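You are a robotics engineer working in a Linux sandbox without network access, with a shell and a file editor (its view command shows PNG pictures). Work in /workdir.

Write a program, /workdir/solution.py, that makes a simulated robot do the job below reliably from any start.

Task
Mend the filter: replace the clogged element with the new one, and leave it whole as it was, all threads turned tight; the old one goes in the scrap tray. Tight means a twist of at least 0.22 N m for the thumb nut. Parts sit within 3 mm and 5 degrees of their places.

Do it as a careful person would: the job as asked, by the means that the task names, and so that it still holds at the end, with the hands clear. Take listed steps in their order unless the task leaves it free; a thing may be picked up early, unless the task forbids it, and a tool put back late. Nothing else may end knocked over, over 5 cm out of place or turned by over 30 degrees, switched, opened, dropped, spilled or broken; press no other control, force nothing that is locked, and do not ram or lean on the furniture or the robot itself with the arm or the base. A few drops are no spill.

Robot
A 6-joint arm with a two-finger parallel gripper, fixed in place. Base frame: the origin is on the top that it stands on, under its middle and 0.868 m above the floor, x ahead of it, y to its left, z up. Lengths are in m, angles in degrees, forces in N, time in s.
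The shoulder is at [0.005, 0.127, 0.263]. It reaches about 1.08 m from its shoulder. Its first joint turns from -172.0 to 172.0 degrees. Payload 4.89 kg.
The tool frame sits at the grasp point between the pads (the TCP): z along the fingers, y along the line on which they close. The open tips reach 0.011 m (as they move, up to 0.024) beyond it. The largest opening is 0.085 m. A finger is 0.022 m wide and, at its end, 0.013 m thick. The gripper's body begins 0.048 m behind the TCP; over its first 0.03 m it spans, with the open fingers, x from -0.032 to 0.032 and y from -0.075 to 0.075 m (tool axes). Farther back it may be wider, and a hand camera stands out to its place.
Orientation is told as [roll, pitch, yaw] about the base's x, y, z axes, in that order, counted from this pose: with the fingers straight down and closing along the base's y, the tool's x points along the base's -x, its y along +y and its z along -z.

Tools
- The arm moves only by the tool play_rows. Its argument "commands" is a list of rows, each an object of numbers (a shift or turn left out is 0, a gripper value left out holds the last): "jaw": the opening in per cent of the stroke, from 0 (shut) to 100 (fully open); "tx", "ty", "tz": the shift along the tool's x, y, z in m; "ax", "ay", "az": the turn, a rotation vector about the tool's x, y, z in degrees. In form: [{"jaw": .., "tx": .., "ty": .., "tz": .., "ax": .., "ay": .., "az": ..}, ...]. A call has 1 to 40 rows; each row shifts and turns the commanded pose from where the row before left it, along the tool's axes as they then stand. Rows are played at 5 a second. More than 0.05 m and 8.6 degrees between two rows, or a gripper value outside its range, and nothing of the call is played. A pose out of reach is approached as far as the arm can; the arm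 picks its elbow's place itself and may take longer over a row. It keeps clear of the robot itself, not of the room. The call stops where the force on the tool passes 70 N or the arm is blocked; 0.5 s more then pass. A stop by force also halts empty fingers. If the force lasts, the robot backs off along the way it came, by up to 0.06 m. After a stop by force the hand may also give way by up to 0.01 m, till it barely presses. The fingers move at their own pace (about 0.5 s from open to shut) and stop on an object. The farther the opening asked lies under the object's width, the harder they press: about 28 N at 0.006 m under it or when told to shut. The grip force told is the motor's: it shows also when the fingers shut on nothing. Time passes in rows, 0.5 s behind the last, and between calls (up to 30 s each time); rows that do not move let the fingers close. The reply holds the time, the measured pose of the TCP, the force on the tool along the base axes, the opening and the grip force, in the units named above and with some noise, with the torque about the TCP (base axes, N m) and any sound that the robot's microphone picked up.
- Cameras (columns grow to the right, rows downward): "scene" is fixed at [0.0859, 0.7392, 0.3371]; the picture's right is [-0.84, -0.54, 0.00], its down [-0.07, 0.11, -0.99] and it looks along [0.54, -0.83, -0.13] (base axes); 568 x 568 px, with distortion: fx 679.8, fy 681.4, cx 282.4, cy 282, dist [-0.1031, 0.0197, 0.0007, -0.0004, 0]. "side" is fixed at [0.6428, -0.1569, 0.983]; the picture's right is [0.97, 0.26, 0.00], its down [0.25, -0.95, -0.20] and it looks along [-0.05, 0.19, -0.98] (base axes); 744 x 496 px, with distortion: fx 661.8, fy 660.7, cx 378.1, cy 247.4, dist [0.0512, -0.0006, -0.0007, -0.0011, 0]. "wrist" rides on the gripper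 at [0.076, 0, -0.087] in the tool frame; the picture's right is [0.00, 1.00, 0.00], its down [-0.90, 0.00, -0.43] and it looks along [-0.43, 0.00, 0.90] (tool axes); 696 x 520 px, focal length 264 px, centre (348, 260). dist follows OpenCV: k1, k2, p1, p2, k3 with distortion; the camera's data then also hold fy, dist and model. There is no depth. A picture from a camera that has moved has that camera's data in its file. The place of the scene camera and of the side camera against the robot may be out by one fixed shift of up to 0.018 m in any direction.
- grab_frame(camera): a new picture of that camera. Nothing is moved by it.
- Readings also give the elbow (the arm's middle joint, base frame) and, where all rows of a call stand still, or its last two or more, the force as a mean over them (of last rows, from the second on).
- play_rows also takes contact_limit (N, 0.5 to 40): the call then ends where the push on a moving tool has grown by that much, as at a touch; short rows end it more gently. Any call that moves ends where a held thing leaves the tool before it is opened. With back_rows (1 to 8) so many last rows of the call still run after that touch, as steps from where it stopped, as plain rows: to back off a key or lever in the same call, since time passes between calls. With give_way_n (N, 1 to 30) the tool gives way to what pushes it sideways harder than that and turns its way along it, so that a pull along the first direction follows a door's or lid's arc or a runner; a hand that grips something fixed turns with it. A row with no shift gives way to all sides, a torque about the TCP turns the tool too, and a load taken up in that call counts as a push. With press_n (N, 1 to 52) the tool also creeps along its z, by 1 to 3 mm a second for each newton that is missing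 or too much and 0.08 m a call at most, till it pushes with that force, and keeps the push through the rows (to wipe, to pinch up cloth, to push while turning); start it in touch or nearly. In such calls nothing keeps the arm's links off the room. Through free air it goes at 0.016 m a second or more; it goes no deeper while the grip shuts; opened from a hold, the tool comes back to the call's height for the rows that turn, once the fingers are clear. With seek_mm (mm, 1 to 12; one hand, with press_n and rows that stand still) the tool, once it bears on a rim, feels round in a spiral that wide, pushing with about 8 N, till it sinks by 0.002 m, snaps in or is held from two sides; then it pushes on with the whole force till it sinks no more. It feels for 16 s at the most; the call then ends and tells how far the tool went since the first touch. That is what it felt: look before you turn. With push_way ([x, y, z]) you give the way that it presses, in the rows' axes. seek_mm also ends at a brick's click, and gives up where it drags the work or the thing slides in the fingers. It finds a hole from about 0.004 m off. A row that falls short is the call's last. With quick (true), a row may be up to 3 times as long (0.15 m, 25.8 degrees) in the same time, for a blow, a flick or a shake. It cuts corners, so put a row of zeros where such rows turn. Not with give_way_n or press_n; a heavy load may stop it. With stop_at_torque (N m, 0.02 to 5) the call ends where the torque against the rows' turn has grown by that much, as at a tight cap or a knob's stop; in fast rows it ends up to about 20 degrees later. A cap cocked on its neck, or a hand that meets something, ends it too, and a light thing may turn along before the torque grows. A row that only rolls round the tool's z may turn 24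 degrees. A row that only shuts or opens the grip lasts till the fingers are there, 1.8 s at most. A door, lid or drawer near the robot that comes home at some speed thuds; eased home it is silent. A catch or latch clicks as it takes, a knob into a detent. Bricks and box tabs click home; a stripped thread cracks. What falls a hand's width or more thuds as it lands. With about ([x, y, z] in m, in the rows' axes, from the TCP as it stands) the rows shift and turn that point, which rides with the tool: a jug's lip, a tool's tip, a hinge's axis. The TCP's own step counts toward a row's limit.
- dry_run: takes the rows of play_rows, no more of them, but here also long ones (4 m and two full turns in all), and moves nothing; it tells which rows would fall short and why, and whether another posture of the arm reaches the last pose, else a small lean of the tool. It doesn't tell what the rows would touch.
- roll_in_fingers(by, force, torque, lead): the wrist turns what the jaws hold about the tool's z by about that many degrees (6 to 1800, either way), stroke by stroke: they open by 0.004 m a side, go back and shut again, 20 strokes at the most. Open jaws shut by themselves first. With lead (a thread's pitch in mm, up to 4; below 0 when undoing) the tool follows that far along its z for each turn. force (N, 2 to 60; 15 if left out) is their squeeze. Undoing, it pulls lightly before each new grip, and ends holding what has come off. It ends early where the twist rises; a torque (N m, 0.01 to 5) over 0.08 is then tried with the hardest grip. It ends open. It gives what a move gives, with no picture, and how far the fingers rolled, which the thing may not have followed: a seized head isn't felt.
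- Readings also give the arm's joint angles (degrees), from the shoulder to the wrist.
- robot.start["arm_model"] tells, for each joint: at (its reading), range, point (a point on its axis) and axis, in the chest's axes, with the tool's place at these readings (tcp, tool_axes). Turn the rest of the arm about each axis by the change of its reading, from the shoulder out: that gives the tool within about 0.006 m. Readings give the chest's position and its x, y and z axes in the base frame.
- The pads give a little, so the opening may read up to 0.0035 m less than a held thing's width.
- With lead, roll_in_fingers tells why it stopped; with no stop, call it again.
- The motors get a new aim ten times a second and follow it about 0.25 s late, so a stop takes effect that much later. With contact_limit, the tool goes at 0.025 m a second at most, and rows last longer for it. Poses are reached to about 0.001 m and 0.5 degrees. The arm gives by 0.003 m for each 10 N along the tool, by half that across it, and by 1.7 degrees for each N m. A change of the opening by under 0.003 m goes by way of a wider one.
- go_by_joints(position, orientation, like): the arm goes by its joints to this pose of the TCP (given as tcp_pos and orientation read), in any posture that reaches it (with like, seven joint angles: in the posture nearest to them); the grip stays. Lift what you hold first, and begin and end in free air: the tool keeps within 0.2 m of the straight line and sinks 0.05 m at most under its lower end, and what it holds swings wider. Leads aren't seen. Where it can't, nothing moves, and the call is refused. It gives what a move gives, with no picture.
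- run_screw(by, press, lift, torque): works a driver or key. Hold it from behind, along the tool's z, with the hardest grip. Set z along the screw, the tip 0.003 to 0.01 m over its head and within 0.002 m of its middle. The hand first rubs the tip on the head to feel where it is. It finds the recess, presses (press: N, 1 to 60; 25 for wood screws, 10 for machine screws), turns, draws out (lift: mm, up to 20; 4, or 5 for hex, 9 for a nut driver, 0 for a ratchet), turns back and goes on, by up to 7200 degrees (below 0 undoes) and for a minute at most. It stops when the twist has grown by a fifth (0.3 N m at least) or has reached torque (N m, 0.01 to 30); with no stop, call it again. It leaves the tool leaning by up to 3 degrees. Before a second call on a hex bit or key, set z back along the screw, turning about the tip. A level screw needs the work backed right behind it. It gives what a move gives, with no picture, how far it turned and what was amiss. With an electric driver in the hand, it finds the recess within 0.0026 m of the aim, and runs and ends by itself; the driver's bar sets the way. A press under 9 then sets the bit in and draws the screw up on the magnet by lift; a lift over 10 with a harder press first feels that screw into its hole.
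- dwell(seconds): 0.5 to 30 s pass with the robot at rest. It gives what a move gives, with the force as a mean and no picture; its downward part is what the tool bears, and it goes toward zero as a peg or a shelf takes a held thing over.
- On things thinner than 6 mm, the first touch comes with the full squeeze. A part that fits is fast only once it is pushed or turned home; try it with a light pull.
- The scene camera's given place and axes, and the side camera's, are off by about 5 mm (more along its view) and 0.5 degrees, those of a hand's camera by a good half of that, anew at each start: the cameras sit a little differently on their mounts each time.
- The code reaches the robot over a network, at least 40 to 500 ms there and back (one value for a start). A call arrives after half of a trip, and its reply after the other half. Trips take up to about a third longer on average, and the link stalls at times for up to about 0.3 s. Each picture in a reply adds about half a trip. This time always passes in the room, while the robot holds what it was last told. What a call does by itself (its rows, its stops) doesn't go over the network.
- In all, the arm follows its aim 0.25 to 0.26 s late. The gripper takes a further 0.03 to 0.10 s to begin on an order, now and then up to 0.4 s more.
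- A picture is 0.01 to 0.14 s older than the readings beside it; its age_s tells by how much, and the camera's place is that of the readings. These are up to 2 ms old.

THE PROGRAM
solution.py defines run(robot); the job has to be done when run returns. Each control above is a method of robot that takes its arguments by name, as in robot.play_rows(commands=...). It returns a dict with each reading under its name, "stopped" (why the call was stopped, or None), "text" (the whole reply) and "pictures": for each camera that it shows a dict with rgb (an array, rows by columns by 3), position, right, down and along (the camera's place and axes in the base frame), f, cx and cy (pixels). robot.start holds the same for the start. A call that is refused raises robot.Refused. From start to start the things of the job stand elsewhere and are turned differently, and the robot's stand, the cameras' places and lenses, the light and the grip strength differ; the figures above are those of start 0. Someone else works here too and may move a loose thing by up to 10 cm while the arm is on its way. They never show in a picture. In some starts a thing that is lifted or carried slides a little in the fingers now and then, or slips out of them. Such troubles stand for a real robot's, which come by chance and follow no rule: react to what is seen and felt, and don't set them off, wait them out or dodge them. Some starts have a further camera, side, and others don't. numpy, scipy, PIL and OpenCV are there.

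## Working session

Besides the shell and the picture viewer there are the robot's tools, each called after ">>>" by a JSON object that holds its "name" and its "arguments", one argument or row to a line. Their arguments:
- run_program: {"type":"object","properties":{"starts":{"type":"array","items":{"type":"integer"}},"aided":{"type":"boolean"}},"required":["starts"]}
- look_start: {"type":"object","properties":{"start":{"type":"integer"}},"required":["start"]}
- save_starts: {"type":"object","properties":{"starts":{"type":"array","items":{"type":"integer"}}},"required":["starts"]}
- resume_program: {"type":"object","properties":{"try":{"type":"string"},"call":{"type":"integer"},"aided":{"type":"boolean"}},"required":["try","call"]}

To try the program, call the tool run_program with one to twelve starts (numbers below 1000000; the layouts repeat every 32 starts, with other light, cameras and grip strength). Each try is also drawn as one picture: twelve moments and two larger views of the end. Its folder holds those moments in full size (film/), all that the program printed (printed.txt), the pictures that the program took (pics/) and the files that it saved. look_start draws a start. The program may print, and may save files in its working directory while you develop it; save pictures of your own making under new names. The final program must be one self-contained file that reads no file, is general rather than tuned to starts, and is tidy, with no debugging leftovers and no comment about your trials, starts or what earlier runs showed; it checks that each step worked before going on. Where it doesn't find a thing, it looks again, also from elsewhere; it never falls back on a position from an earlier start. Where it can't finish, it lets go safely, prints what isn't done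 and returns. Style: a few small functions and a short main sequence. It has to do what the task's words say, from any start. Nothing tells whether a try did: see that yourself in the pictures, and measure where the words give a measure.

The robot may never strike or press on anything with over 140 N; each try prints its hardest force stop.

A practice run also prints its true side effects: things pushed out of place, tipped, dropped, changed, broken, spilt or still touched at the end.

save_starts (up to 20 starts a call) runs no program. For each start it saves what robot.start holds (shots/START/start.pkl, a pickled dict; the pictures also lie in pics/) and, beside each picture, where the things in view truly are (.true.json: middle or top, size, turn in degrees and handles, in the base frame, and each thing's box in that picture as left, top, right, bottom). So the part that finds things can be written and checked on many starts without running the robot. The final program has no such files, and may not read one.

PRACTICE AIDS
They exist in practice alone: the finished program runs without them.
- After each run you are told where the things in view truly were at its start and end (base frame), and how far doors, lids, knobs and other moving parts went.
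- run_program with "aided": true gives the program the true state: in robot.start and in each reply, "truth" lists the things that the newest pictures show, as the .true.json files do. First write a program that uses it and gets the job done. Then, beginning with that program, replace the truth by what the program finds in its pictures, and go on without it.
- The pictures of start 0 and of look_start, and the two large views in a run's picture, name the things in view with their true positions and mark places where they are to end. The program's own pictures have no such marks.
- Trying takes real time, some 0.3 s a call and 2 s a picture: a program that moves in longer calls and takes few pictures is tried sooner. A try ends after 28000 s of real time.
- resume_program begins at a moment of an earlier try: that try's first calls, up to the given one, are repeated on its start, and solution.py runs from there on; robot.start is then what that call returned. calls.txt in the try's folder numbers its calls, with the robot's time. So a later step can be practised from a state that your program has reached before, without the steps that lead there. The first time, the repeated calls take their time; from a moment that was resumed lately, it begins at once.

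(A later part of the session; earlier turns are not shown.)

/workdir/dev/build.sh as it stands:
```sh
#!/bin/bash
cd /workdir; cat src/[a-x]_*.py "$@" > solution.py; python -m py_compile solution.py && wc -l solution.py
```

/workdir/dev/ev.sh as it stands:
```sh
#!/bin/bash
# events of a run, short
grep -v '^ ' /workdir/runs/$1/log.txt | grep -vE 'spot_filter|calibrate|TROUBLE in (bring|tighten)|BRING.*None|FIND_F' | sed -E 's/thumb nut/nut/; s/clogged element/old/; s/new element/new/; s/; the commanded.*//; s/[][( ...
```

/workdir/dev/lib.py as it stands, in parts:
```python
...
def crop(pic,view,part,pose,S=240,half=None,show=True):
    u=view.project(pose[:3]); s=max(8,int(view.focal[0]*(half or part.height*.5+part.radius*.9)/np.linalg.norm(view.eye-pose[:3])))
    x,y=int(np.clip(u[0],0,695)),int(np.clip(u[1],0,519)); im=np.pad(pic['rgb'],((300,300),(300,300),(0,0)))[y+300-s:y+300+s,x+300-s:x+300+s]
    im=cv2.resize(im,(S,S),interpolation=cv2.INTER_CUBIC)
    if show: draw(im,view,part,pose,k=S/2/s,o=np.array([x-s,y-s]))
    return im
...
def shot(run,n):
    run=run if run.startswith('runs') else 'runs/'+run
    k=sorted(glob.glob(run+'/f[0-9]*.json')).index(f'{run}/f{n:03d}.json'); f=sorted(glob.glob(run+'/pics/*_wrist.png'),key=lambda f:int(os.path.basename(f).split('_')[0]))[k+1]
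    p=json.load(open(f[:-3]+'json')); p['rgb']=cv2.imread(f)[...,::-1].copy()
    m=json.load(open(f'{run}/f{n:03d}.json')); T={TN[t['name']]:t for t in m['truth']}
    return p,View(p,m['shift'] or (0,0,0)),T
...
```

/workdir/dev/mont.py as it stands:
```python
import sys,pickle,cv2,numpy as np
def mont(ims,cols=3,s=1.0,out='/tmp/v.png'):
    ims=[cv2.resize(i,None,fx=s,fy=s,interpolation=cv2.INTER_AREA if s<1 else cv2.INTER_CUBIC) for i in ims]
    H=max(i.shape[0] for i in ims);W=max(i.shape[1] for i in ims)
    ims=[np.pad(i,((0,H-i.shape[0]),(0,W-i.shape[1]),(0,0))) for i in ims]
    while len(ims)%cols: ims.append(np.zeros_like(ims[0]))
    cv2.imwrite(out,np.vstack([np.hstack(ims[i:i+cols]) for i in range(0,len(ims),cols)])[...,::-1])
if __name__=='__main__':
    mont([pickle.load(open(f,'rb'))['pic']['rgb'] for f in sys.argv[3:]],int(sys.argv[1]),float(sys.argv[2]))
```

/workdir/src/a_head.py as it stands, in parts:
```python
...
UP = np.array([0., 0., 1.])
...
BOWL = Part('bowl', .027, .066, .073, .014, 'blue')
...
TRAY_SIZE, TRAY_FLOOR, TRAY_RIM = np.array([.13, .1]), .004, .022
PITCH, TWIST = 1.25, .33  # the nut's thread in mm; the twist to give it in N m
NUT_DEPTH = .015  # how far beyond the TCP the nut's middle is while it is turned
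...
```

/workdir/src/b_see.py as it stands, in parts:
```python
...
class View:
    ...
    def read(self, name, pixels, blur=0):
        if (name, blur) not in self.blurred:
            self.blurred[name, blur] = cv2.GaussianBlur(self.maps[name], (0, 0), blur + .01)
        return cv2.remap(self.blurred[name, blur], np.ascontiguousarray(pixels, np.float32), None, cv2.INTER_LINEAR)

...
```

>>> {"name": "resume_program", "arguments": {
  "try": "020_start98",
  "call": 155,
  "aided": true
}}

```text
start 98: the program ran to its end; ended at 790 s after 10 calls; force stops 1, the hardest at 70 N; side effects: none; picture: runs/021_start98/film.png
truly, at the start (base frame, m): element middle [0.437, 0.003, 0.027], turned -120.0 degrees; filter bowl middle [0.65, 0.035, 0.073], turned -180.0 degrees; thumb nut middle [0.65, 0.035, 0.116], turned -180.0 degrees; clogged element middle [0.65, 0.035, 0.067], turned -180.0 degrees; scrap tray top [0.82, 0.04, 0.004], turned -180.0 degrees; sanding block middle [0.45, -0.18, 0.015], turned -176.0 degrees; sponge middle [0.29, -0.18, 0.016]; chip brush middle [0.605, -0.225, 0.008], turned -90.0 degrees; gauge lift lever middle [0.442, -0.371, 0.148], turned to -0.0 degrees (shut 0.0, open 50.0)
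truly, at the end (base frame, m): element middle [0.65, 0.035, 0.067], turned -134.0 degrees; filter bowl middle [0.65, 0.034, 0.073], turned -179.0 degrees; thumb nut middle [0.65, 0.035, 0.116], turned 122.0 degrees; clogged element middle [0.818, 0.04, 0.031], turned -166.0 degrees; scrap tray top [0.82, 0.04, 0.004], turned 180.0 degrees; scrap tray middle [0.82, 0.04, 0.011], turned 180.0 degrees; outfeed tray middle [0.76, -0.2, 0.007], turned 180.0 degrees; chip brush middle [0.605, -0.225, 0.008], turned -90.0 degrees; sanding block middle [0.45, -0.18, 0.015], turned -176.0 degrees; engraved plate middle [0.835, -0.2, 0.008], turned -179.0 degrees; top tool cabinet drawer middle [0.665, 0.009, -0.169], slid to 0.0 (shut 0.0, open 0.375); black plate middle [0.966, -0.2, 0.008], turned -179.0 degrees
truly, parts that move: gauge lift lever turns from 0 (shut) to 50 (open) degrees: -0 at the start, -0 to -0 on the way, -0 at the end; top tool cabinet drawer slides from 0 (shut) to 375 (open) mm: 0 at the start, 0 to 0 on the way, 0 at the end; second tool cabinet drawer slides from 0 (shut) to 375 (open) mm: 0 at the start, 0 to 0 on the way, 0 at the end; gauge plunger slides from 0 (shut) to 26 (open) mm: -0 at the start, -0 to -0 on the way, -0 at the end; third tool cabinet drawer slides from 0 (shut) to 375 (open) mm: 0 at the start, 0 to 0 on the way, 0 at the end
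0.33 0.0 the twist at the wrist rose to the torqu None 24.6
0.33 0.0 the twist at the wrist rose to the torqu None 24.4
0.4 1.0 the twist at the wrist rose to the torqu None 23.0
0.5 1.0 the twist at the wrist rose to the torqu None 20.5
0.6 1.0 the twist at the wrist rose to the torqu None 18.1
0.8 1.0 the twist at the wrist rose to the torqu None 12.4
1.0 90.0  None -37.3
```

```bash
cd /workdir; sed -i 's/PITCH, TWIST = 1.25, .33 /PITCH, TWIST = 1.25, .4 /' src/a_head.py; grep -n TWIST src/a_head.py; dev/build.sh
```

```text
25:PITCH, TWIST = 1.25, .4  # the nut's thread in mm; the twist to give it in N m
827 solution.py
```

>>> {"name": "run_program", "arguments": {
  "starts": [131,132]
}}

```text
start 131: the program ran to its end; ended at 762 s after 169 calls; force stops 0; side effects: none; picture: runs/022_start131/film.png
truly, at the start (base frame, m): element middle [0.468, 0.005, 0.027], turned -130.0 degrees; filter bowl middle [0.6, -0.015, 0.073], turned -180.0 degrees; thumb nut middle [0.6, -0.015, 0.116], turned -180.0 degrees; clogged element middle [0.6, -0.015, 0.067], turned -180.0 degrees; scrap tray top [0.77, -0.01, 0.004], turned -180.0 degrees; gauge lift lever middle [0.392, -0.421, 0.148], turned to -0.0 degrees (shut 0.0, open 50.0); gauge plunger middle [0.44, -0.44, 0.069], slid to -0.0 (shut 0.0, open 0.026); sanding block middle [0.4, -0.23, 0.015], turned -176.0 degrees; chip brush middle [0.555, -0.275, 0.008], turned -90.0 degrees; emergency stop middle [0.617, -0.601, 0.1], slid to 0.0 (shut 0.0, open 0.008); bench scale middle [0.22, -0.46, 0.009], turned -180.0 degrees; sponge middle [0.24, -0.23, 0.016]; engraving bit middle [0.654, -0.46, 0.032], turned -180.0 degrees; bench scale tare button middle [0.165, -0.374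, 0.019], slid to -0.0 (shut 0.0, open 0.002); engraving bit middle [0.686, -0.46, 0.032], turned -180.0 degrees; bit block middle [0.67, -0.46, 0.012], turned -180.0 degrees
truly, at the end (base frame, m): element middle [0.6, -0.014, 0.067], turned -118.0 degrees; filter bowl middle [0.601, -0.015, 0.073], turned -180.0 degrees; thumb nut middle [0.6, -0.015, 0.116], turned 122.0 degrees; clogged element middle [0.766, -0.013, 0.031], turned -180.0 degrees; scrap tray top [0.77, -0.01, 0.004], turned -180.0 degrees; scrap tray middle [0.77, -0.01, 0.011], turned -180.0 degrees; engraved plate middle [0.785, -0.25, 0.008], turned -179.0 degrees; outfeed tray middle [0.71, -0.25, 0.007], turned 180.0 degrees; black plate middle [0.916, -0.25, 0.008], turned -179.0 degrees; chip brush middle [0.555, -0.275, 0.008], turned -90.0 degrees; black plate middle [0.99, -0.25, 0.008], turned 178.0 degrees; infeed tray middle [0.99, -0.25, 0.007], turned -180.0 degrees; top tool cabinet drawer middle [0.615, -0.041, -0.169], slid to 0.0 (shut 0.0, open 0.375); black plate middle [1.065, -0.25, 0.008], turned -179.0 degrees; sanding block middle [0.4, -0.23, 0.015], turned -176.0 degrees; engraving bit middle [0.718, -0.46, 0.032], turned -180.0 degrees
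truly, parts that move: gauge lift lever turns from 0 (shut) to 50 (open) degrees: -0 at the start, -0 to -0 on the way, -0 at the end; gauge plunger slides from 0 (shut) to 26 (open) mm: -0 at the start, -0 to -0 on the way, -0 at the end; emergency stop slides from 0 (shut) to 8 (open) mm: 0 at the start, 0 to 0 on the way, 0 at the end; bench scale tare button slides from 0 (shut) to 2 (open) mm: -0 at the start, -0 to -0 on the way, -0 at the end; top tool cabinet drawer slides from 0 (shut) to 375 (open) mm: 0 at the start, 0 to 0 on the way, 0 at the end
The filter is mended.

start 132: the program ran to its end; ended at 740 s after 169 calls; force stops 0; side effects: none; picture: runs/022_start132/film.png
truly, at the start (base frame, m): element middle [0.425, -0.04, 0.027], turned 136.0 degrees; filter bowl middle [0.6, -0.015, 0.073], turned -180.0 degrees; thumb nut middle [0.6, -0.015, 0.116], turned -180.0 degrees; clogged element middle [0.6, -0.015, 0.067], turned -180.0 degrees; scrap tray top [0.77, -0.01, 0.004], turned -180.0 degrees; scrap tray middle [0.77, -0.01, 0.011], turned -180.0 degrees
truly, at the end (base frame, m): element middle [0.6, -0.015, 0.067], turned 123.0 degrees; filter bowl middle [0.601, -0.015, 0.073], turned -179.0 degrees; thumb nut middle [0.6, -0.015, 0.116], turned 154.0 degrees; clogged element middle [0.768, -0.01, 0.031], turned 180.0 degrees; scrap tray top [0.77, -0.01, 0.004], turned 180.0 degrees; scrap tray middle [0.77, -0.01, 0.011], turned 180.0 degrees; engraved plate middle [0.785, -0.25, 0.008], turned -179.0 degrees; outfeed tray middle [0.71, -0.25, 0.007], turned 180.0 degrees; black plate middle [0.916, -0.25, 0.008], turned -179.0 degrees; chip brush middle [0.555, -0.275, 0.008], turned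 -90.0 degrees; black plate middle [0.99, -0.25, 0.008], turned 178.0 degrees; infeed tray middle [0.99, -0.25, 0.007], turned -180.0 degrees; top tool cabinet drawer middle [0.615, -0.041, -0.169], slid to 0.0 (shut 0.0, open 0.375); black plate middle [1.065, -0.25, 0.008], turned -179.0 degrees; sanding block middle [0.4, -0.23, 0.015], turned -176.0 degrees; engraving bit middle [0.718, -0.46, 0.032], turned -180.0 degrees
truly, parts that move: top tool cabinet drawer slides from 0 (shut) to 375 (open) mm: 0 at the start, 0 to 0 on the way, 0 at the end; gauge lift lever turns from 0 (shut) to 50 (open) degrees: -0 at the start, -0 to -0 on the way, -0 at the end; gauge plunger slides from 0 (shut) to 26 (open) mm: -0 at the start, -0 to -0 on the way, -0 at the end; bench scale tare button slides from 0 (shut) to 2 (open) mm: -0 at the start, -0 to -0 on the way, -0 at the end
The filter is mended.
```

```bash
cd /workdir; cp solution.py dev/fallback1.py; dev/build.sh dev/harness.py
```

```text
888 solution.py
```

>>> {"name": "run_program", "arguments": {
  "starts": [134,135,136,138,139,140,143,144,146,147],
  "aided": true
}}

```text
start 134: the program ran to its end; ended at 752 s after 183 calls; force stops 0; side effects: none; picture: runs/023_start134/film.png
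truly, at the start (base frame, m): element middle [0.112, 0.654, 0.027], turned -148.0 degrees; filter bowl middle [0.015, 0.7, 0.073], turned -90.0 degrees; thumb nut middle [0.015, 0.7, 0.116], turned -90.0 degrees; clogged element middle [0.015, 0.7, 0.067], turned -90.0 degrees; scrap tray top [0.01, 0.87, 0.004], turned -90.0 degrees; gauge lift lever middle [0.421, 0.492, 0.148], turned to -0.0 degrees (shut 0.0, open 50.0); sponge middle [0.23, 0.34, 0.016]; bench scale tare button middle [0.374, 0.265, 0.019], slid to -0.0 (shut 0.0, open 0.002); gauge plunger middle [0.44, 0.54, 0.069], slid to -0.0 (shut 0.0, open 0.026); sanding block middle [0.23, 0.5, 0.015], turned -86.0 degrees; bench scale middle [0.46, 0.32, 0.009], turned -90.0 degrees; pressboard lot tag middle [0.276, 0.12, 0.001], turned -87.0 degrees
truly, at the end (base frame, m): element middle [0.016, 0.7, 0.067], turned -129.0 degrees; filter bowl middle [0.016, 0.7, 0.073], turned -90.0 degrees; thumb nut middle [0.015, 0.7, 0.116], turned -123.0 degrees; clogged element middle [0.013, 0.867, 0.031], turned -90.0 degrees; scrap tray top [0.01, 0.87, 0.004], turned -90.0 degrees; scrap tray middle [0.01, 0.87, 0.011], turned -90.0 degrees; engraved plate middle [0.25, 0.885, 0.008], turned -89.0 degrees; outfeed tray middle [0.25, 0.81, 0.007], turned -90.0 degrees; black plate middle [0.25, 1.016, 0.008], turned -90.0 degrees; black plate middle [0.25, 1.09, 0.008], turned -92.0 degrees; chip brush middle [0.275, 0.655, 0.008], turned 0.0 degrees; infeed tray middle [0.25, 1.09, 0.007], turned -90.0 degrees; top tool cabinet drawer middle [0.042, 0.715, -0.169], slid to 0.0 (shut 0.0, open 0.375); black plate middle [0.25, 1.165, 0.008], turned -89.0 degrees; sanding block middle [0.23, 0.5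, 0.015], turned -86.0 degrees; engraving bit middle [0.46, 0.818, 0.032], turned -90.0 degrees
truly, parts that move: gauge lift lever turns from 0 (shut) to 50 (open) degrees: -0 at the start, -0 to -0 on the way, -0 at the end; bench scale tare button slides from 0 (shut) to 2 (open) mm: -0 at the start, -0 to -0 on the way, -0 at the end; gauge plunger slides from 0 (shut) to 26 (open) mm: -0 at the start, -0 to -0 on the way, -0 at the end; top tool cabinet drawer slides from 0 (shut) to 375 (open) mm: 0 at the start, 0 to 0 on the way, 0 at the end; second tool cabinet drawer slides from 0 (shut) to 375 (open) mm: 0 at the start, 0 to 0 on the way, 0 at the end; third tool cabinet drawer slides from 0 (shut) to 375 (open) mm: 0 at the start, 0 to 0 on the way, 0 at the end
Trying again: the new element has moved
The filter is mended.

start 135: the program ran to its end; ended at 850 s after 201 calls; force stops 0; side effects: none; picture: runs/023_start135/film.png
truly, at the start (base frame, m): element middle [0.399, -0.474, 0.027], turned 158.0 degrees; filter bowl middle [0.555, -0.506, 0.073], turned 135.0 degrees; thumb nut middle [0.555, -0.506, 0.116], turned 135.0 degrees; clogged element middle [0.555, -0.506, 0.067], turned 135.0 degrees; scrap tray top [0.679, -0.622, 0.004], turned 135.0 degrees
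truly, at the end (base frame, m): element middle [0.555, -0.505, 0.067], turned 122.0 degrees; filter bowl middle [0.555, -0.505, 0.073], turned 135.0 degrees; thumb nut middle [0.555, -0.506, 0.116], turned 172.0 degrees; clogged element middle [0.674, -0.62, 0.031], turned 135.0 degrees; scrap tray top [0.679, -0.622, 0.004], turned 135.0 degrees; scrap tray middle [0.679, -0.622, 0.011], turned 135.0 degrees; engraved plate middle [0.52, -0.803, 0.008], turned 136.0 degrees; outfeed tray middle [0.467, -0.75, 0.007], turned 135.0 degrees; black plate middle [0.612, -0.895, 0.008], turned 135.0 degrees; black plate middle [0.665, -0.948, 0.008], turned 133.0 degrees; infeed tray middle [0.665, -0.948, 0.007], turned 135.0 degrees; chip brush middle [0.339, -0.658, 0.008], turned -135.0 degrees; top tool cabinet drawer middle [0.547, -0.535, -0.169], slid to 0.0 (shut 0.0, open 0.375); black plate middle [0.718, -1.001, 0.008], turned 136.0 degrees; sanding block middle [0.262, -0.516, 0.015], turned 139.0 degrees; engraving bit middle [0.324, -0.904, 0.032], turned 135.0 degrees
truly, parts that move: top tool cabinet drawer slides from 0 (shut) to 375 (open) mm: 0 at the start, 0 to 0 on the way, 0 at the end; second tool cabinet drawer slides from 0 (shut) to 375 (open) mm: 0 at the start, 0 to 0 on the way, 0 at the end; gauge lift lever turns from 0 (shut) to 50 (open) degrees: -0 at the start, -0 to -0 on the way, -0 at the end; gauge plunger slides from 0 (shut) to 26 (open) mm: -0 at the start, -0 to -0 on the way, -0 at the end; third tool cabinet drawer slides from 0 (shut) to 375 (open) mm: 0 at the start, 0 to 0 on the way, 0 at the end; bench scale tare button slides from 0 (shut) to 2 (open) mm: -0 at the start, -0 to -0 on the way, -0 at the end
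The filter is mended.

start 136: the program ran to its end; ended at 393 s after 88 calls; force stops 0; side effects: none; picture: runs/023_start136/film.png
truly, at the start (base frame, m): element middle [0.576, 0.065, 0.027], turned 11.0 degrees; filter bowl middle [0.7, 0.085, 0.073], turned -180.0 degrees; thumb nut middle [0.7, 0.085, 0.116], turned -180.0 degrees; clogged element middle [0.7, 0.085, 0.067], turned -180.0 degrees; scrap tray top [0.87, 0.09, 0.004], turned -180.0 degrees; sanding block middle [0.5, -0.13, 0.015], turned -176.0 degrees; sponge middle [0.34, -0.13, 0.016]
truly, at the end (base frame, m): element middle [0.576, 0.065, 0.027], turned 11.0 degrees; filter bowl middle [0.698, 0.085, 0.09], turned -178.0 degrees; thumb nut middle [0.622, 0.005, 0.011], turned 166.0 degrees; clogged element middle [0.7, 0.085, 0.067], turned 180.0 degrees; scrap tray top [0.87, 0.09, 0.004], turned -180.0 degrees; black plate middle [1.016, -0.15, 0.008], turned -179.0 degrees; black plate middle [1.09, -0.15, 0.008], turned 178.0 degrees; infeed tray middle [1.09, -0.15, 0.007], turned -180.0 degrees; engraved plate middle [0.885, -0.15, 0.008], turned -179.0 degrees; black plate middle [1.165, -0.15, 0.008], turned -179.0 degrees; outfeed tray middle [0.81, -0.15, 0.007], turned 180.0 degrees; buffer tray middle [1.02, -0.34, 0.007], turned -180.0 degrees; scrap tray middle [0.87, 0.09, 0.011], turned -180.0 degrees; engraving bit middle [0.818, -0.36, 0.032], turned -180.0 degrees; engraving bit middle [0.786, -0.36, 0.032], turned -180.0 degrees; bit block middle [0.77, -0.36, 0.012], turned -180.0 degrees
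truly, parts that move: gauge lift lever turns from 0 (shut) to 50 (open) degrees: -0 at the start, -0 to -0 on the way, -0 at the end; top tool cabinet drawer slides from 0 (shut) to 375 (open) mm: 0 at the start, 0 to 0 on the way, 0 at the end; second tool cabinet drawer slides from 0 (shut) to 375 (open) mm: 0 at the start, 0 to 0 on the way, 0 at the end; gauge plunger slides from 0 (shut) to 26 (open) mm: -0 at the start, -0 to -0 on the way, -0 at the end
Trying again: stopped in row 7: the held thing left the tool; the commanded pose is now the measured one
Stopped: the bowl is not to be seen. Not done: taking the bowl off, scrapping the clogged element, fitting the new element, fitting the bowl, fitting and tightening the nut, checking the scrap tray

start 138: the program ran to its end; ended at 716 s after 169 calls; force stops 0; side effects: none; picture: runs/023_start138/film.png
truly, at the start (base frame, m): element middle [0.542, 0.038, 0.027], turned -139.0 degrees; filter bowl middle [0.7, -0.015, 0.073], turned 180.0 degrees; thumb nut middle [0.7, -0.015, 0.116], turned 180.0 degrees; clogged element middle [0.7, -0.015, 0.067], turned 180.0 degrees; scrap tray top [0.87, -0.01, 0.004], turned 180.0 degrees
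truly, at the end (base frame, m): element middle [0.7, -0.016, 0.067], turned -156.0 degrees; filter bowl middle [0.7, -0.016, 0.073], turned -180.0 degrees; thumb nut middle [0.7, -0.015, 0.116], turned 145.0 degrees; clogged element middle [0.868, -0.005, 0.031], turned 179.0 degrees; scrap tray top [0.87, -0.01, 0.004], turned 180.0 degrees; scrap tray middle [0.87, -0.01, 0.011], turned 180.0 degrees; engraved plate middle [0.885, -0.25, 0.008], turned -179.0 degrees; outfeed tray middle [0.81, -0.25, 0.007], turned 180.0 degrees; black plate middle [1.016, -0.25, 0.008], turned -180.0 degrees; chip brush middle [0.655, -0.275, 0.008], turned -90.0 degrees; black plate middle [1.09, -0.25, 0.008], turned 178.0 degrees; infeed tray middle [1.09, -0.25, 0.007], turned 180.0 degrees; top tool cabinet drawer middle [0.715, -0.042, -0.169], slid to 0.0 (shut 0.0, open 0.375); black plate middle [1.165, -0.25, 0.008], turned -179.0 degrees; sanding block middle [0.5, -0.23, 0.015], turned -176.0 degrees; engraving bit middle [0.818, -0.46, 0.032], turned 180.0 degrees
truly, parts that move: top tool cabinet drawer slides from 0 (shut) to 375 (open) mm: 0 at the start, 0 to 0 on the way, 0 at the end; second tool cabinet drawer slides from 0 (shut) to 375 (open) mm: 0 at the start, 0 to 0 on the way, 0 at the end; gauge lift lever turns from 0 (shut) to 50 (open) degrees: -0 at the start, -0 to -0 on the way, -0 at the end; gauge plunger slides from 0 (shut) to 26 (open) mm: -0 at the start, -0 to -0 on the way, -0 at the end; third tool cabinet drawer slides from 0 (shut) to 375 (open) mm: 0 at the start, 0 to 0 on the way, 0 at the end; bench scale tare button slides from 0 (shut) to 2 (open) mm: -0 at the start, -0 to -0 on the way, -0 at the end
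The filter is mended.

start 139: the program ran to its end; ended at 736 s after 169 calls; force stops 0; side effects: none; picture: runs/023_start139/film.png
truly, at the start (base frame, m): element middle [0.857, -0.071, 0.027], turned -176.0 degrees; filter bowl middle [0.8, 0.015, 0.073], turned 0.0 degrees; thumb nut middle [0.8, 0.015, 0.116], turned 0.0 degrees; clogged element middle [0.8, 0.015, 0.067], turned 0.0 degrees; scrap tray top [0.63, 0.01, 0.004], turned 0.0 degrees; buffer tray middle [0.48, 0.44, 0.007], turned 0.0 degrees; black plate middle [0.41, 0.25, 0.008], turned -2.0 degrees; infeed tray middle [0.41, 0.25, 0.007], turned 0.0 degrees; black plate middle [0.335, 0.25, 0.008], turned 1.0 degrees; black plate middle [0.484, 0.25, 0.008], turned 0.0 degrees; miscut plate middle [0.52, 0.572, 0.004], turned 91.0 degrees; engraved plate middle [0.615, 0.25, 0.008], turned 1.0 degrees; engraving bit middle [0.682, 0.46, 0.032], turned 0.0 degrees; engraving bit middle [0.714, 0.46, 0.032], turned 0.0 degrees
truly, at the end (base frame, m): element middle [0.8, 0.015, 0.067], turned -118.0 degrees; filter bowl middle [0.801, 0.015, 0.073], turned -1.0 degrees; thumb nut middle [0.8, 0.015, 0.116], turned -41.0 degrees; clogged element middle [0.635, 0.014, 0.031], turned 0.0 degrees; scrap tray top [0.63, 0.01, 0.004], turned 0.0 degrees; scrap tray middle [0.63, 0.01, 0.011], turned 0.0 degrees; engraved plate middle [0.615, 0.25, 0.008], turned 1.0 degrees; outfeed tray middle [0.69, 0.25, 0.007], turned 0.0 degrees; black plate middle [0.484, 0.25, 0.008], turned 0.0 degrees; top tool cabinet drawer middle [0.785, 0.041, -0.169], slid to 0.0 (shut 0.0, open 0.375); black plate middle [0.41, 0.25, 0.008], turned -2.0 degrees; infeed tray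 middle [0.41, 0.25, 0.007], turned 0.0 degrees; chip brush middle [0.845, 0.275, 0.008], turned 90.0 degrees; black plate middle [0.335, 0.25, 0.008], turned 1.0 degrees
truly, parts that move: top tool cabinet drawer slides from 0 (shut) to 375 (open) mm: 0 at the start, 0 to 0 on the way, 0 at the end; second tool cabinet drawer slides from 0 (shut) to 375 (open) mm: 0 at the start, 0 to 0 on the way, 0 at the end; gauge lift lever turns from 0 (shut) to 50 (open) degrees: -0 at the start, -0 to -0 on the way, -0 at the end; gauge plunger slides from 0 (shut) to 26 (open) mm: -0 at the start, -0 to -0 on the way, -0 at the end; third tool cabinet drawer slides from 0 (shut) to 375 (open) mm: 0 at the start, 0 to 0 on the way, 0 at the end
The filter is mended.

start 140: the program ran to its end; ended at 695 s after 169 calls; force stops 0; side effects: none; picture: runs/023_start140/film.png
truly, at the start (base frame, m): element middle [0.525, 0.123, 0.027], turned 106.0 degrees; filter bowl middle [0.7, 0.085, 0.073], turned -180.0 degrees; thumb nut middle [0.7, 0.085, 0.116], turned -180.0 degrees; clogged element middle [0.7, 0.085, 0.067], turned -180.0 degrees; scrap tray top [0.87, 0.09, 0.004], turned -180.0 degrees; gauge lift lever middle [0.492, -0.321, 0.148], turned to -0.0 degrees (shut 0.0, open 50.0); sanding block middle [0.5, -0.13, 0.015], turned -176.0 degrees; chip brush middle [0.655, -0.175, 0.008], turned -90.0 degrees; gauge plunger middle [0.54, -0.34, 0.069], slid to -0.0 (shut 0.0, open 0.026); outfeed tray middle [0.81, -0.15, 0.007], turned 180.0 degrees; sponge middle [0.34, -0.13, 0.016]
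truly, at the end (base frame, m): element middle [0.7, 0.085, 0.067], turned 107.0 degrees; filter bowl middle [0.7, 0.084, 0.073], turned 180.0 degrees; thumb nut middle [0.7, 0.085, 0.116], turned 152.0 degrees; clogged element middle [0.869, 0.087, 0.031], turned 180.0 degrees; scrap tray top [0.87, 0.09, 0.004], turned -180.0 degrees; scrap tray middle [0.87, 0.09, 0.011], turned -180.0 degrees; engraved plate middle [0.885, -0.15, 0.008], turned -179.0 degrees; outfeed tray middle [0.81, -0.15, 0.007], turned 180.0 degrees; black plate middle [1.016, -0.15, 0.008], turned -179.0 degrees; black plate middle [1.09, -0.15, 0.008], turned 178.0 degrees; infeed tray middle [1.09, -0.15, 0.007], turned -180.0 degrees; chip brush middle [0.655, -0.175, 0.008], turned -90.0 degrees; top tool cabinet drawer middle [0.715, 0.059, -0.169], slid to 0.0 (shut 0.0, open 0.375); black plate middle [1.165, -0.15, 0.008], turned -179.0 degrees; sanding block middle [0.5, -0.13, 0.015], turned -176.0 degrees; engraving bit middle [0.818, -0.36, 0.032], turned -180.0 degrees
truly, parts that move: gauge lift lever turns from 0 (shut) to 50 (open) degrees: -0 at the start, -0 to -0 on the way, -0 at the end; gauge plunger slides from 0 (shut) to 26 (open) mm: -0 at the start, -0 to -0 on the way, -0 at the end; top tool cabinet drawer slides from 0 (shut) to 375 (open) mm: 0 at the start, 0 to 0 on the way, 0 at the end; second tool cabinet drawer slides from 0 (shut) to 375 (open) mm: 0 at the start, 0 to 0 on the way, 0 at the end; third tool cabinet drawer slides from 0 (shut) to 375 (open) mm: 0 at the start, 0 to 0 on the way, 0 at the end
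The filter is mended.

start 143: the program ran to its end; ended at 823 s after 229 calls; force stops 1, the hardest at 76 N; side effects: none; picture: runs/023_start143/film.png
truly, at the start (base frame, m): element middle [1.037, 0.039, 0.027], turned 107.0 degrees; filter bowl middle [0.8, 0.015, 0.073], turned 0.0 degrees; thumb nut middle [0.8, 0.015, 0.116], turned 0.0 degrees; clogged element middle [0.8, 0.015, 0.067], turned 0.0 degrees; scrap tray top [0.63, 0.01, 0.004], turned 0.0 degrees; scrap tray middle [0.63, 0.01, 0.011], turned 0.0 degrees
truly, at the end (base frame, m): element middle [0.799, 0.015, 0.067], turned 107.0 degrees; filter bowl middle [0.799, 0.015, 0.073], turned 0.0 degrees; thumb nut middle [0.8, 0.015, 0.116], turned -48.0 degrees; clogged element middle [0.632, 0.009, 0.031], turned 0.0 degrees; scrap tray top [0.63, 0.01, 0.004], turned 0.0 degrees; scrap tray middle [0.63, 0.01, 0.011], turned 0.0 degrees; engraved plate middle [0.615, 0.25, 0.008], turned 1.0 degrees; outfeed tray middle [0.69, 0.25, 0.007], turned 0.0 degrees; black plate middle [0.484, 0.25, 0.008], turned 0.0 degrees; black plate middle [0.41, 0.25, 0.008], turned -2.0 degrees; infeed tray middle [0.41, 0.25, 0.007], turned 0.0 degrees; chip brush middle [0.845, 0.275, 0.008], turned 90.0 degrees; top tool cabinet drawer middle [0.785, 0.041, -0.169], slid to 0.0 (shut 0.0, open 0.375); black plate middle [0.335, 0.25, 0.008], turned 1.0 degrees; sanding block middle [1.0, 0.23, 0.015], turned 4.0 degrees; engraving bit middle [0.714, 0.46, 0.032], turned 0.0 degrees
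truly, parts that move: top tool cabinet drawer slides from 0 (shut) to 375 (open) mm: 0 at the start, 0 to 0 on the way, 0 at the end; second tool cabinet drawer slides from 0 (shut) to 375 (open) mm: 0 at the start, 0 to 0 on the way, 0 at the end; gauge lift lever turns from 0 (shut) to 50 (open) degrees: -0 at the start, -0 to -0 on the way, -0 at the end; gauge plunger slides from 0 (shut) to 26 (open) mm: -0 at the start, -0 to -0 on the way, -0 at the end; bench scale tare button slides from 0 (shut) to 2 (open) mm: -0 at the start, -0 to -0 on the way, -0 at the end
Trying again: the bowl has moved
Trying again: the thumb nut does not go down
The filter is mended.

start 144: the program ran to its end; ended at 722 s after 169 calls; force stops 0; side effects: none; picture: runs/023_start144/film.png
truly, at the start (base frame, m): element middle [1.01, -0.006, 0.027], turned -109.0 degrees; filter bowl middle [0.8, 0.015, 0.073], turned 0.0 degrees; thumb nut middle [0.8, 0.015, 0.116], turned 0.0 degrees; clogged element middle [0.8, 0.015, 0.067], turned 0.0 degrees; scrap tray top [0.63, 0.01, 0.004], turned 0.0 degrees; scrap tray middle [0.63, 0.01, 0.011], turned 0.0 degrees
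truly, at the end (base frame, m): element middle [0.8, 0.016, 0.067], turned -109.0 degrees; filter bowl middle [0.8, 0.014, 0.073], turned -1.0 degrees; thumb nut middle [0.8, 0.015, 0.116], turned -43.0 degrees; clogged element middle [0.632, 0.01, 0.031], turned 0.0 degrees; scrap tray top [0.63, 0.01, 0.004], turned 0.0 degrees; scrap tray middle [0.63, 0.01, 0.011], turned 0.0 degrees; engraved plate middle [0.615, 0.25, 0.008], turned 1.0 degrees; outfeed tray middle [0.69, 0.25, 0.007], turned 0.0 degrees; black plate middle [0.484, 0.25, 0.008], turned 0.0 degrees; top tool cabinet drawer middle [0.785, 0.041, -0.169], slid to 0.0 (shut 0.0, open 0.375); black plate middle [0.41, 0.25, 0.008], turned -2.0 degrees; infeed tray middle [0.41, 0.25, 0.007], turned 0.0 degrees; chip brush middle [0.845, 0.275, 0.008], turned 90.0 degrees; black plate middle [0.335, 0.25, 0.008], turned 1.0 degrees
truly, parts that move: top tool cabinet drawer slides from 0 (shut) to 375 (open) mm: 0 at the start, 0 to 0 on the way, 0 at the end
The filter is mended.

start 146: the program ran to its end; ended at 726 s after 177 calls; force stops 0; side effects: none; picture: runs/023_start146/film.png
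truly, at the start (base frame, m): element middle [0.737, -0.075, 0.027], turned -176.0 degrees; filter bowl middle [0.8, 0.015, 0.073], turned 0.0 degrees; thumb nut middle [0.8, 0.015, 0.116], turned 0.0 degrees; clogged element middle [0.8, 0.015, 0.067], turned 0.0 degrees; scrap tray top [0.63, 0.01, 0.004], turned 0.0 degrees
truly, at the end (base frame, m): element middle [0.8, 0.015, 0.067], turned -100.0 degrees; filter bowl middle [0.8, 0.016, 0.073], turned 1.0 degrees; thumb nut middle [0.8, 0.015, 0.116], turned -44.0 degrees; clogged element middle [0.633, 0.013, 0.031], turned -5.0 degrees; scrap tray top [0.63, 0.01, 0.004], turned 0.0 degrees; scrap tray middle [0.63, 0.01, 0.011], turned 0.0 degrees; engraved plate middle [0.615, 0.25, 0.008], turned 1.0 degrees; outfeed tray middle [0.69, 0.25, 0.007], turned 0.0 degrees; black plate middle [0.484, 0.25, 0.008], turned 0.0 degrees; top tool cabinet drawer middle [0.785, 0.041, -0.169], slid to 0.0 (shut 0.0, open 0.375); black plate middle [0.41, 0.25, 0.008], turned -2.0 degrees; infeed tray middle [0.41, 0.25, 0.007], turned 0.0 degrees; chip brush middle [0.845, 0.275, 0.008], turned 90.0 degrees; black plate middle [0.335, 0.25, 0.008], turned 1.0 degrees
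truly, parts that move: top tool cabinet drawer slides from 0 (shut) to 375 (open) mm: 0 at the start, 0 to 0 on the way, 0 at the end; second tool cabinet drawer slides from 0 (shut) to 375 (open) mm: 0 at the start, 0 to 0 on the way, 0 at the end; gauge lift lever turns from 0 (shut) to 50 (open) degrees: -0 at the start, -0 to -0 on the way, -0 at the end; gauge plunger slides from 0 (shut) to 26 (open) mm: -0 at the start, -0 to -0 on the way, -0 at the end; third tool cabinet drawer slides from 0 (shut) to 375 (open) mm: 0 at the start, 0 to 0 on the way, 0 at the end
The filter is mended.

start 147: the program ran to its end; ended at 985 s after 236 calls; force stops 0; side effects: none; picture: runs/023_start147/film.png
truly, at the start (base frame, m): element middle [0.513, 0.03, 0.027], turned 86.0 degrees; filter bowl middle [0.7, 0.085, 0.073], turned -180.0 degrees; thumb nut middle [0.7, 0.085, 0.116], turned -180.0 degrees; clogged element middle [0.7, 0.085, 0.067], turned -180.0 degrees; scrap tray top [0.87, 0.09, 0.004], turned -180.0 degrees; sanding block middle [0.5, -0.13, 0.015], turned -176.0 degrees; chip brush middle [0.655, -0.175, 0.008], turned -90.0 degrees; scrap tray middle [0.87, 0.09, 0.011], turned -180.0 degrees; outfeed tray middle [0.81, -0.15, 0.007], turned 180.0 degrees; gauge lift lever middle [0.492, -0.321, 0.148], turned to -0.0 degrees (shut 0.0, open 50.0)
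truly, at the end (base frame, m): element middle [0.699, 0.085, 0.067], turned 85.0 degrees; filter bowl middle [0.699, 0.085, 0.073], turned 180.0 degrees; thumb nut middle [0.7, 0.085, 0.116], turned 116.0 degrees; clogged element middle [0.865, 0.088, 0.031], turned 180.0 degrees; scrap tray top [0.87, 0.09, 0.004], turned 180.0 degrees; scrap tray middle [0.87, 0.09, 0.011], turned 180.0 degrees; engraved plate middle [0.885, -0.15, 0.008], turned -179.0 degrees; outfeed tray middle [0.81, -0.15, 0.007], turned 180.0 degrees; black plate middle [1.016, -0.15, 0.008], turned -179.0 degrees; top tool cabinet drawer middle [0.715, 0.059, -0.169], slid to 0.0 (shut 0.0, open 0.375); black plate middle [1.09, -0.15, 0.008], turned 178.0 degrees; infeed tray middle [1.09, -0.15, 0.007], turned -180.0 degrees; chip brush middle [0.655, -0.175, 0.008], turned -90.0 degrees; black plate middle [1.165, -0.15, 0.008], turned -179.0 degrees
truly, parts that move: gauge lift lever turns from 0 (shut) to 50 (open) degrees: -0 at the start, -0 to -0 on the way, -0 at the end; top tool cabinet drawer slides from 0 (shut) to 375 (open) mm: 0 at the start, 0 to 0 on the way, 0 at the end; second tool cabinet drawer slides from 0 (shut) to 375 (open) mm: 0 at the start, 0 to 0 on the way, 0 at the end; gauge plunger slides from 0 (shut) to 26 (open) mm: -0 at the start, -0 to -0 on the way, -0 at the end; third tool cabinet drawer slides from 0 (shut) to 375 (open) mm: 0 at the start, 0 to 0 on the way, 0 at the end; bench scale tare button slides from 0 (shut) to 2 (open) mm: -0 at the start, -0 to -0 on the way, -0 at the end
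Trying again: the thumb nut has moved
The filter is mended.
```

```bash
cd /workdir; dev/ev.sh 023_start136 | tail -18; echo; dev/ev.sh 023_start143 | tail -32; grep -n 'limit at' -B6 -A3 runs/023_start143/log.txt | cut -c1-220
```

```text
SURVEY .701 .085 0 shift 2.8 -2.8 -2.5 err 1.0 -.2 .5 tilt 0/0
SPOT nut 18 20 .701 .085 .117 0 0 1.0 .96 err .5 .3 1.3 tilt 0/0 6s
UNSCREW None
FIT check_hold nut 30 0 0 5.5 .5 err -1.1 .1 1.3 tilt 0/0
PUT .622 .006 .014 .001 .003 1.0 -.2 0 -14.6
SPOT nut 37 39 .623 .006 .01 0 0 1.0 .84 err .7 1.4 -.5 tilt 0/0 34s
BRING nut bench True
SPOT bowl 41 43 .7 .086 .073 0 0 1.0 .44 err 0 1.0 .4 tilt 0/0 5s
PICK bowl 0 .1 -.1 hold .001 0 .023 0 0 -1.0 err 1.0 0 .4 tilt 0/0
TROUBLE in put stopped in row 7: the held thing left the tool
SPOT bowl 55 57 .681 .065 .036 -.731 -.683 0 .24 err -16.7 -19.7 -54.0 tilt 90/11 5s
SPOT bowl 59 61 1.034 -.105 .031 0 0 1.0 .17 err 336.4 -190.2 -59.0 tilt 0/11 3s
SPOT bowl 63 65 .696 .043 .027 -.09 -.996 0 .24 err -2.0 -42.0 -63.0 tilt 90/11 8s
SPOT bowl 67 69 1.0 -.109 .033 .958 -.159 .24 .34 err 301.7 -193.8 -57.0 tilt 76/11 3s
SPOT bowl 71 73 .999 -.176 .04 .999 .05 0 .18 err 301.1 -260.8 -50.4 tilt 90/11 4s
SPOT bowl 75 77 .223 -.025 .068 .995 .102 0 .15 err -474.9 -109.8 -22.1 tilt 90/11 2s
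SPOT bowl 79 81 1.079 -.109 .034 -.591 -.169 -.789 .27 err 380.5 -193.6 -55.8 tilt 142/11 7s
SPOT bowl 83 85 1.34 -.174 .027 -.472 -.882 0 .16 err 642.2 -258.7 -63.0 tilt 90/11 3s

FIT pick bowl 124 1.0 -.3 0 .77 err 1.7 -.5 0 tilt 0/0
PICK bowl 0 -.3 -15.0 hold 0 0 .025 0 0 -1.0 err 1.7 -.8 .4 tilt 0/0
FIT check_hold bowl 129 0 0 -1.5 .56 err 3.0 -.9 -2.2 tilt 0/0
PUT .8 .014 .073 .002 0 1.0 0 .1 -15.1
SPOT bowl 137 139 .8 .016 .073 0 0 1.0 .43 err .7 .9 .4 tilt 0/0 2s
BRING bowl filter True
SPOT nut 141 143 .896 .071 .01 0 0 1.0 .83 err -.1 -.2 -.5 tilt 0/0 7s
FIT pick nut 146 -1.4 0 0 .89 err -1.5 -.2 -.5 tilt 0/0
PICK nut -.3 0 -15.3 hold .001 0 .018 0 0 -1.0 err -1.6 -.3 -.5 tilt 0/1
FIT check_hold nut 151 0 0 4.2 .56 err -3.0 .4 3.6 tilt 0/1
TROUBLE in put the nut does not go down
TROUBLE in put stopped in row 4: the force on the tool passed its limit at 76 N the readings are from after the st
SPOT nut 162 164 .802 .017 .126 .277 .261 .925 .89 err -.8 .2 2.2 tilt 22/23 5s
FIT pick nut 167 .6 .2 0 1.02 err -.2 .4 2.2 tilt 22/23
PICK nut -16.1 15.8 -3.7 hold 0 0 .016 0 0 -1.0 err -.9 1.1 3.3 tilt 22/23
FIT check_hold nut 172 0 0 -.9 .64 err -1.1 -.3 1.7 tilt 1/1
PUT .886 .08 .013 .007 .005 1.0 -.3 .4 .0
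TIGHTEN False
SPOT nut 179 181 .889 .08 .01 0 0 1.0 .82 err .9 .7 -.5 tilt 0/0 9s
FIT pick nut 184 1.7 -.5 0 .88 err 2.7 .2 -.5 tilt 0/0
PICK nut .1 .1 -.1 hold .001 0 .017 0 0 -1.0 err 2.7 1.0 -.6 tilt 0/1
FIT check_hold nut 189 0 0 -.2 .65 err .9 -.9 -.3 tilt 0/1
PUT .802 .014 .124 -.006 -.002 1.0 .1 -.4 -15.3
TIGHTEN False
SPOT nut 197 199 .8 .015 .124 0 0 1.0 .88 err .3 .1 .2 tilt 0/0 2s
BRING nut filter True
SPOT nut 212 214 .801 .015 .117 0 0 1.0 .86 err 1.3 .1 1.5 tilt 0/0 3s
TIGHTEN True
SPOT old 216 218 .635 .014 .027 0 0 1.0 .39 err 3.4 4.8 -4.0 tilt 0/0 4s
SPOT old 220 222 .634 .009 .034 0 0 1.0 .47 err 2.3 -.2 3.4 tilt 0/0 4s
SPOT old 224 226 .634 .009 .031 0 0 1.0 .47 err 2.0 -.1 .4 tilt 0/0 3s
BRING old tray True
164- 152 play  1 t 509.1 [0.8005, 0.0151, 0.1566] [-0.3, -0.1, -14.8] F [0.4, 0.2, -0.4] -0.02 gap 0.0332 j [-9.2, 41.6, 5.6]   
165- 153 play {'contact_limit': 4} 8 t 510.7 [0.8015, 0.0132, 0.1477] [-0.3, 0.0, -14.8] F [-0.5, -0.3, 1.2] 0.0 gap 0.0332 j [-9.3, 42.3, 5.5]   stopped in row 5: the force on the tool changed by as much as was asked; t
166- 154 play {'press_n': 8, 'seek_mm': 4, 'push_way': [-1.0842021724855044e-19, 0.005235963831419579, 0.9999862922474267]} 8 t 515.1 [0.7992, 0.0154, 0.1412] [-0.4, 0.1, -14.8] F [0.5, -0.1, 0.0] 0.01 gap 0.0332 j [-9.1
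167-TROUBLE in put the thumb nut does not go down
168-TROUBLE in bring the thumb nut does not go down
169-TROUBLE in tighten the thumb nut does not go down
170: 155 play  7 t 517.6 [0.805, 0.0182, 0.1438] [-3.6, 3.9, -11.5] F [0.6, -1.0, 2.8] 0.04 gap 0.0332 j [-7.9, 45.0, 3.7]   stopped in row 4: the force on the tool passed its limit at 76 N (the readings are from af
171:TROUBLE in put stopped in row 4: the force on the tool passed its limit at 76 N (the readings are from after the st
172- 156 play {'contact_limit': 4} 31 t 518.7 [0.8064, 0.0177, 0.1431] [-3.6, 3.9, -11.5] F [0.0, -1.3, 1.6] 0.0 gap 0.0332 j [-7.9, 45.1, 3.6]   stopped in row 3: the force on the tool changed by as much as was asked; t
173- 157 play  2 t 519.8 [0.8064, 0.0177, 0.143] [-3.6, 3.9, -11.5] F [-0.1, -1.0, -0.8] -0.01 gap 0.0563 j [-7.9, 45.1, 3.6]   
174- 158 play  1 t 520.6 [0.8063, 0.0163, 0.1633] [-3.6, 3.9, -11.5] F [0.7, 0.0, -0.4] -0.02 gap 0.0563 j [-7.9, 43.9, 3.6]   
```

```bash
cd /workdir; cat > /tmp/a.py <<'E'
exec(open('/workdir/dev/lib.py').read())
ims=[]
for n in (41,43,55,57):
    p,v,T=shot('023_start136',n); c=np.array(T[BOWL]['centre']); print(T[BOWL])
    ims.append(crop(p,v,BOWL,np.r_[c,UP],S=300,show=False))
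cv2.imwrite('/tmp/v.png',np.hstack(ims)[...,::-1])
E
python /tmp/a.py; awk '/^ (4[4-9]|5[0-4]) /' runs/023_start136/log.txt | cut -c1-200
```

```text
{'name': 'filter bowl', 'centre': [0.7, 0.085, 0.073], 'size': [0.056, 0.054, 0.066], 'yaw': 180.0, 'tilt': 0, 'foot_top_z': [0.04, 0.106]}
{'name': 'filter bowl', 'centre': [0.7, 0.085, 0.073], 'size': [0.056, 0.054, 0.066], 'yaw': 180.0, 'tilt': 0, 'foot_top_z': [0.04, 0.106]}
{'name': 'filter bowl', 'centre': [0.698, 0.085, 0.09], 'size': [0.056, 0.054, 0.066], 'yaw': -178.0, 'tilt': 11, 'foot_top_z': [0.052, 0.128]}
{'name': 'filter bowl', 'centre': [0.698, 0.085, 0.09], 'size': [0.056, 0.054, 0.066], 'yaw': -178.0, 'tilt': 11, 'foot_top_z': [0.052, 0.128]}
 44 play  2 t 284.9 [0.6963, 0.1243, 0.182] [0.1, 0.1, -84.7] F [-0.1, 0.3, 0.5] 0.02 gap 0.0761 j [-0.9, 28.8, 83.7]   
 45 play  13 t 288.1 [0.7016, 0.0843, 0.1409] [0.1, 0.1, 0.0] F [-0.3, 0.3, -0.1] -0.01 gap 0.0761 j [-4.5, 31.9, -4.5]   
 46 play  1 t 288.9 [0.7016, 0.0845, 0.1409] [0.0, 0.1, -0.1] F [-1.5, 0.2, 0.3] 0.02 gap 0.0761 j [-4.5, 31.9, -4.3]   
 47 play {'contact_limit': 5} 11 t 291.6 [0.7021, 0.0839, 0.0958] [0.0, 0.1, -0.1] F [0.3, -0.2, -0.6] 0.0 gap 0.0761 j [-4.5, 35.8, -4.4]   
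 48 play  2 t 293.2 [0.7021, 0.084, 0.0962] [0.0, 0.1, -0.1] F [0.4, 0.3, 0.1] 0.0 gap 0.0542 j [-4.5, 35.8, -4.4]   
 49 play  9 t 295.2 [0.7413, 0.0317, 0.1714] [0.0, 0.5, -8.2] F [-0.7, 0.1, -2.6] -0.01 gap 0.0001 j [-8.6, 33.6, -0.6]   stopped in row 7: the held thing left the tool; the commanded pose is now the 
 50 play  2 t 296.6 [0.7424, 0.0305, 0.1722] [0.0, 0.3, -7.9] F [-1.1, 0.7, -0.6] -0.02 gap 0.0768 j [-8.6, 33.5, -0.7]   
 51 play  1 t 297.3 [0.7412, 0.032, 0.1938] [0.0, 0.3, -7.9] F [-0.7, 0.4, -0.1] -0.03 gap 0.0768 j [-8.7, 32.0, -0.7]   
 52 dwel {'seconds': 2} 0 t 299.9 [0.7412, 0.0319, 0.194] [0.0, 0.3, -7.9] F [-0.1, -0.4, -0.4] 0.0 gap 0.0768 j [-8.7, 32.0, -0.7]   
 53 play  2 t 301.0 [0.7411, 0.0319, 0.194] [0.0, 0.3, -7.9] F [-0.4, 0.8, 0.1] -0.01 gap 0.0851 j [-8.7, 32.0, -0.7]   
 54 play  13 t 304.2 [0.7265, -0.0053, 0.2585] [-0.3, 0.0, 71.3] F [0.6, 0.2, -0.6] -0.03 gap 0.0851 j [-12.0, 26.1, -83.4]   
```

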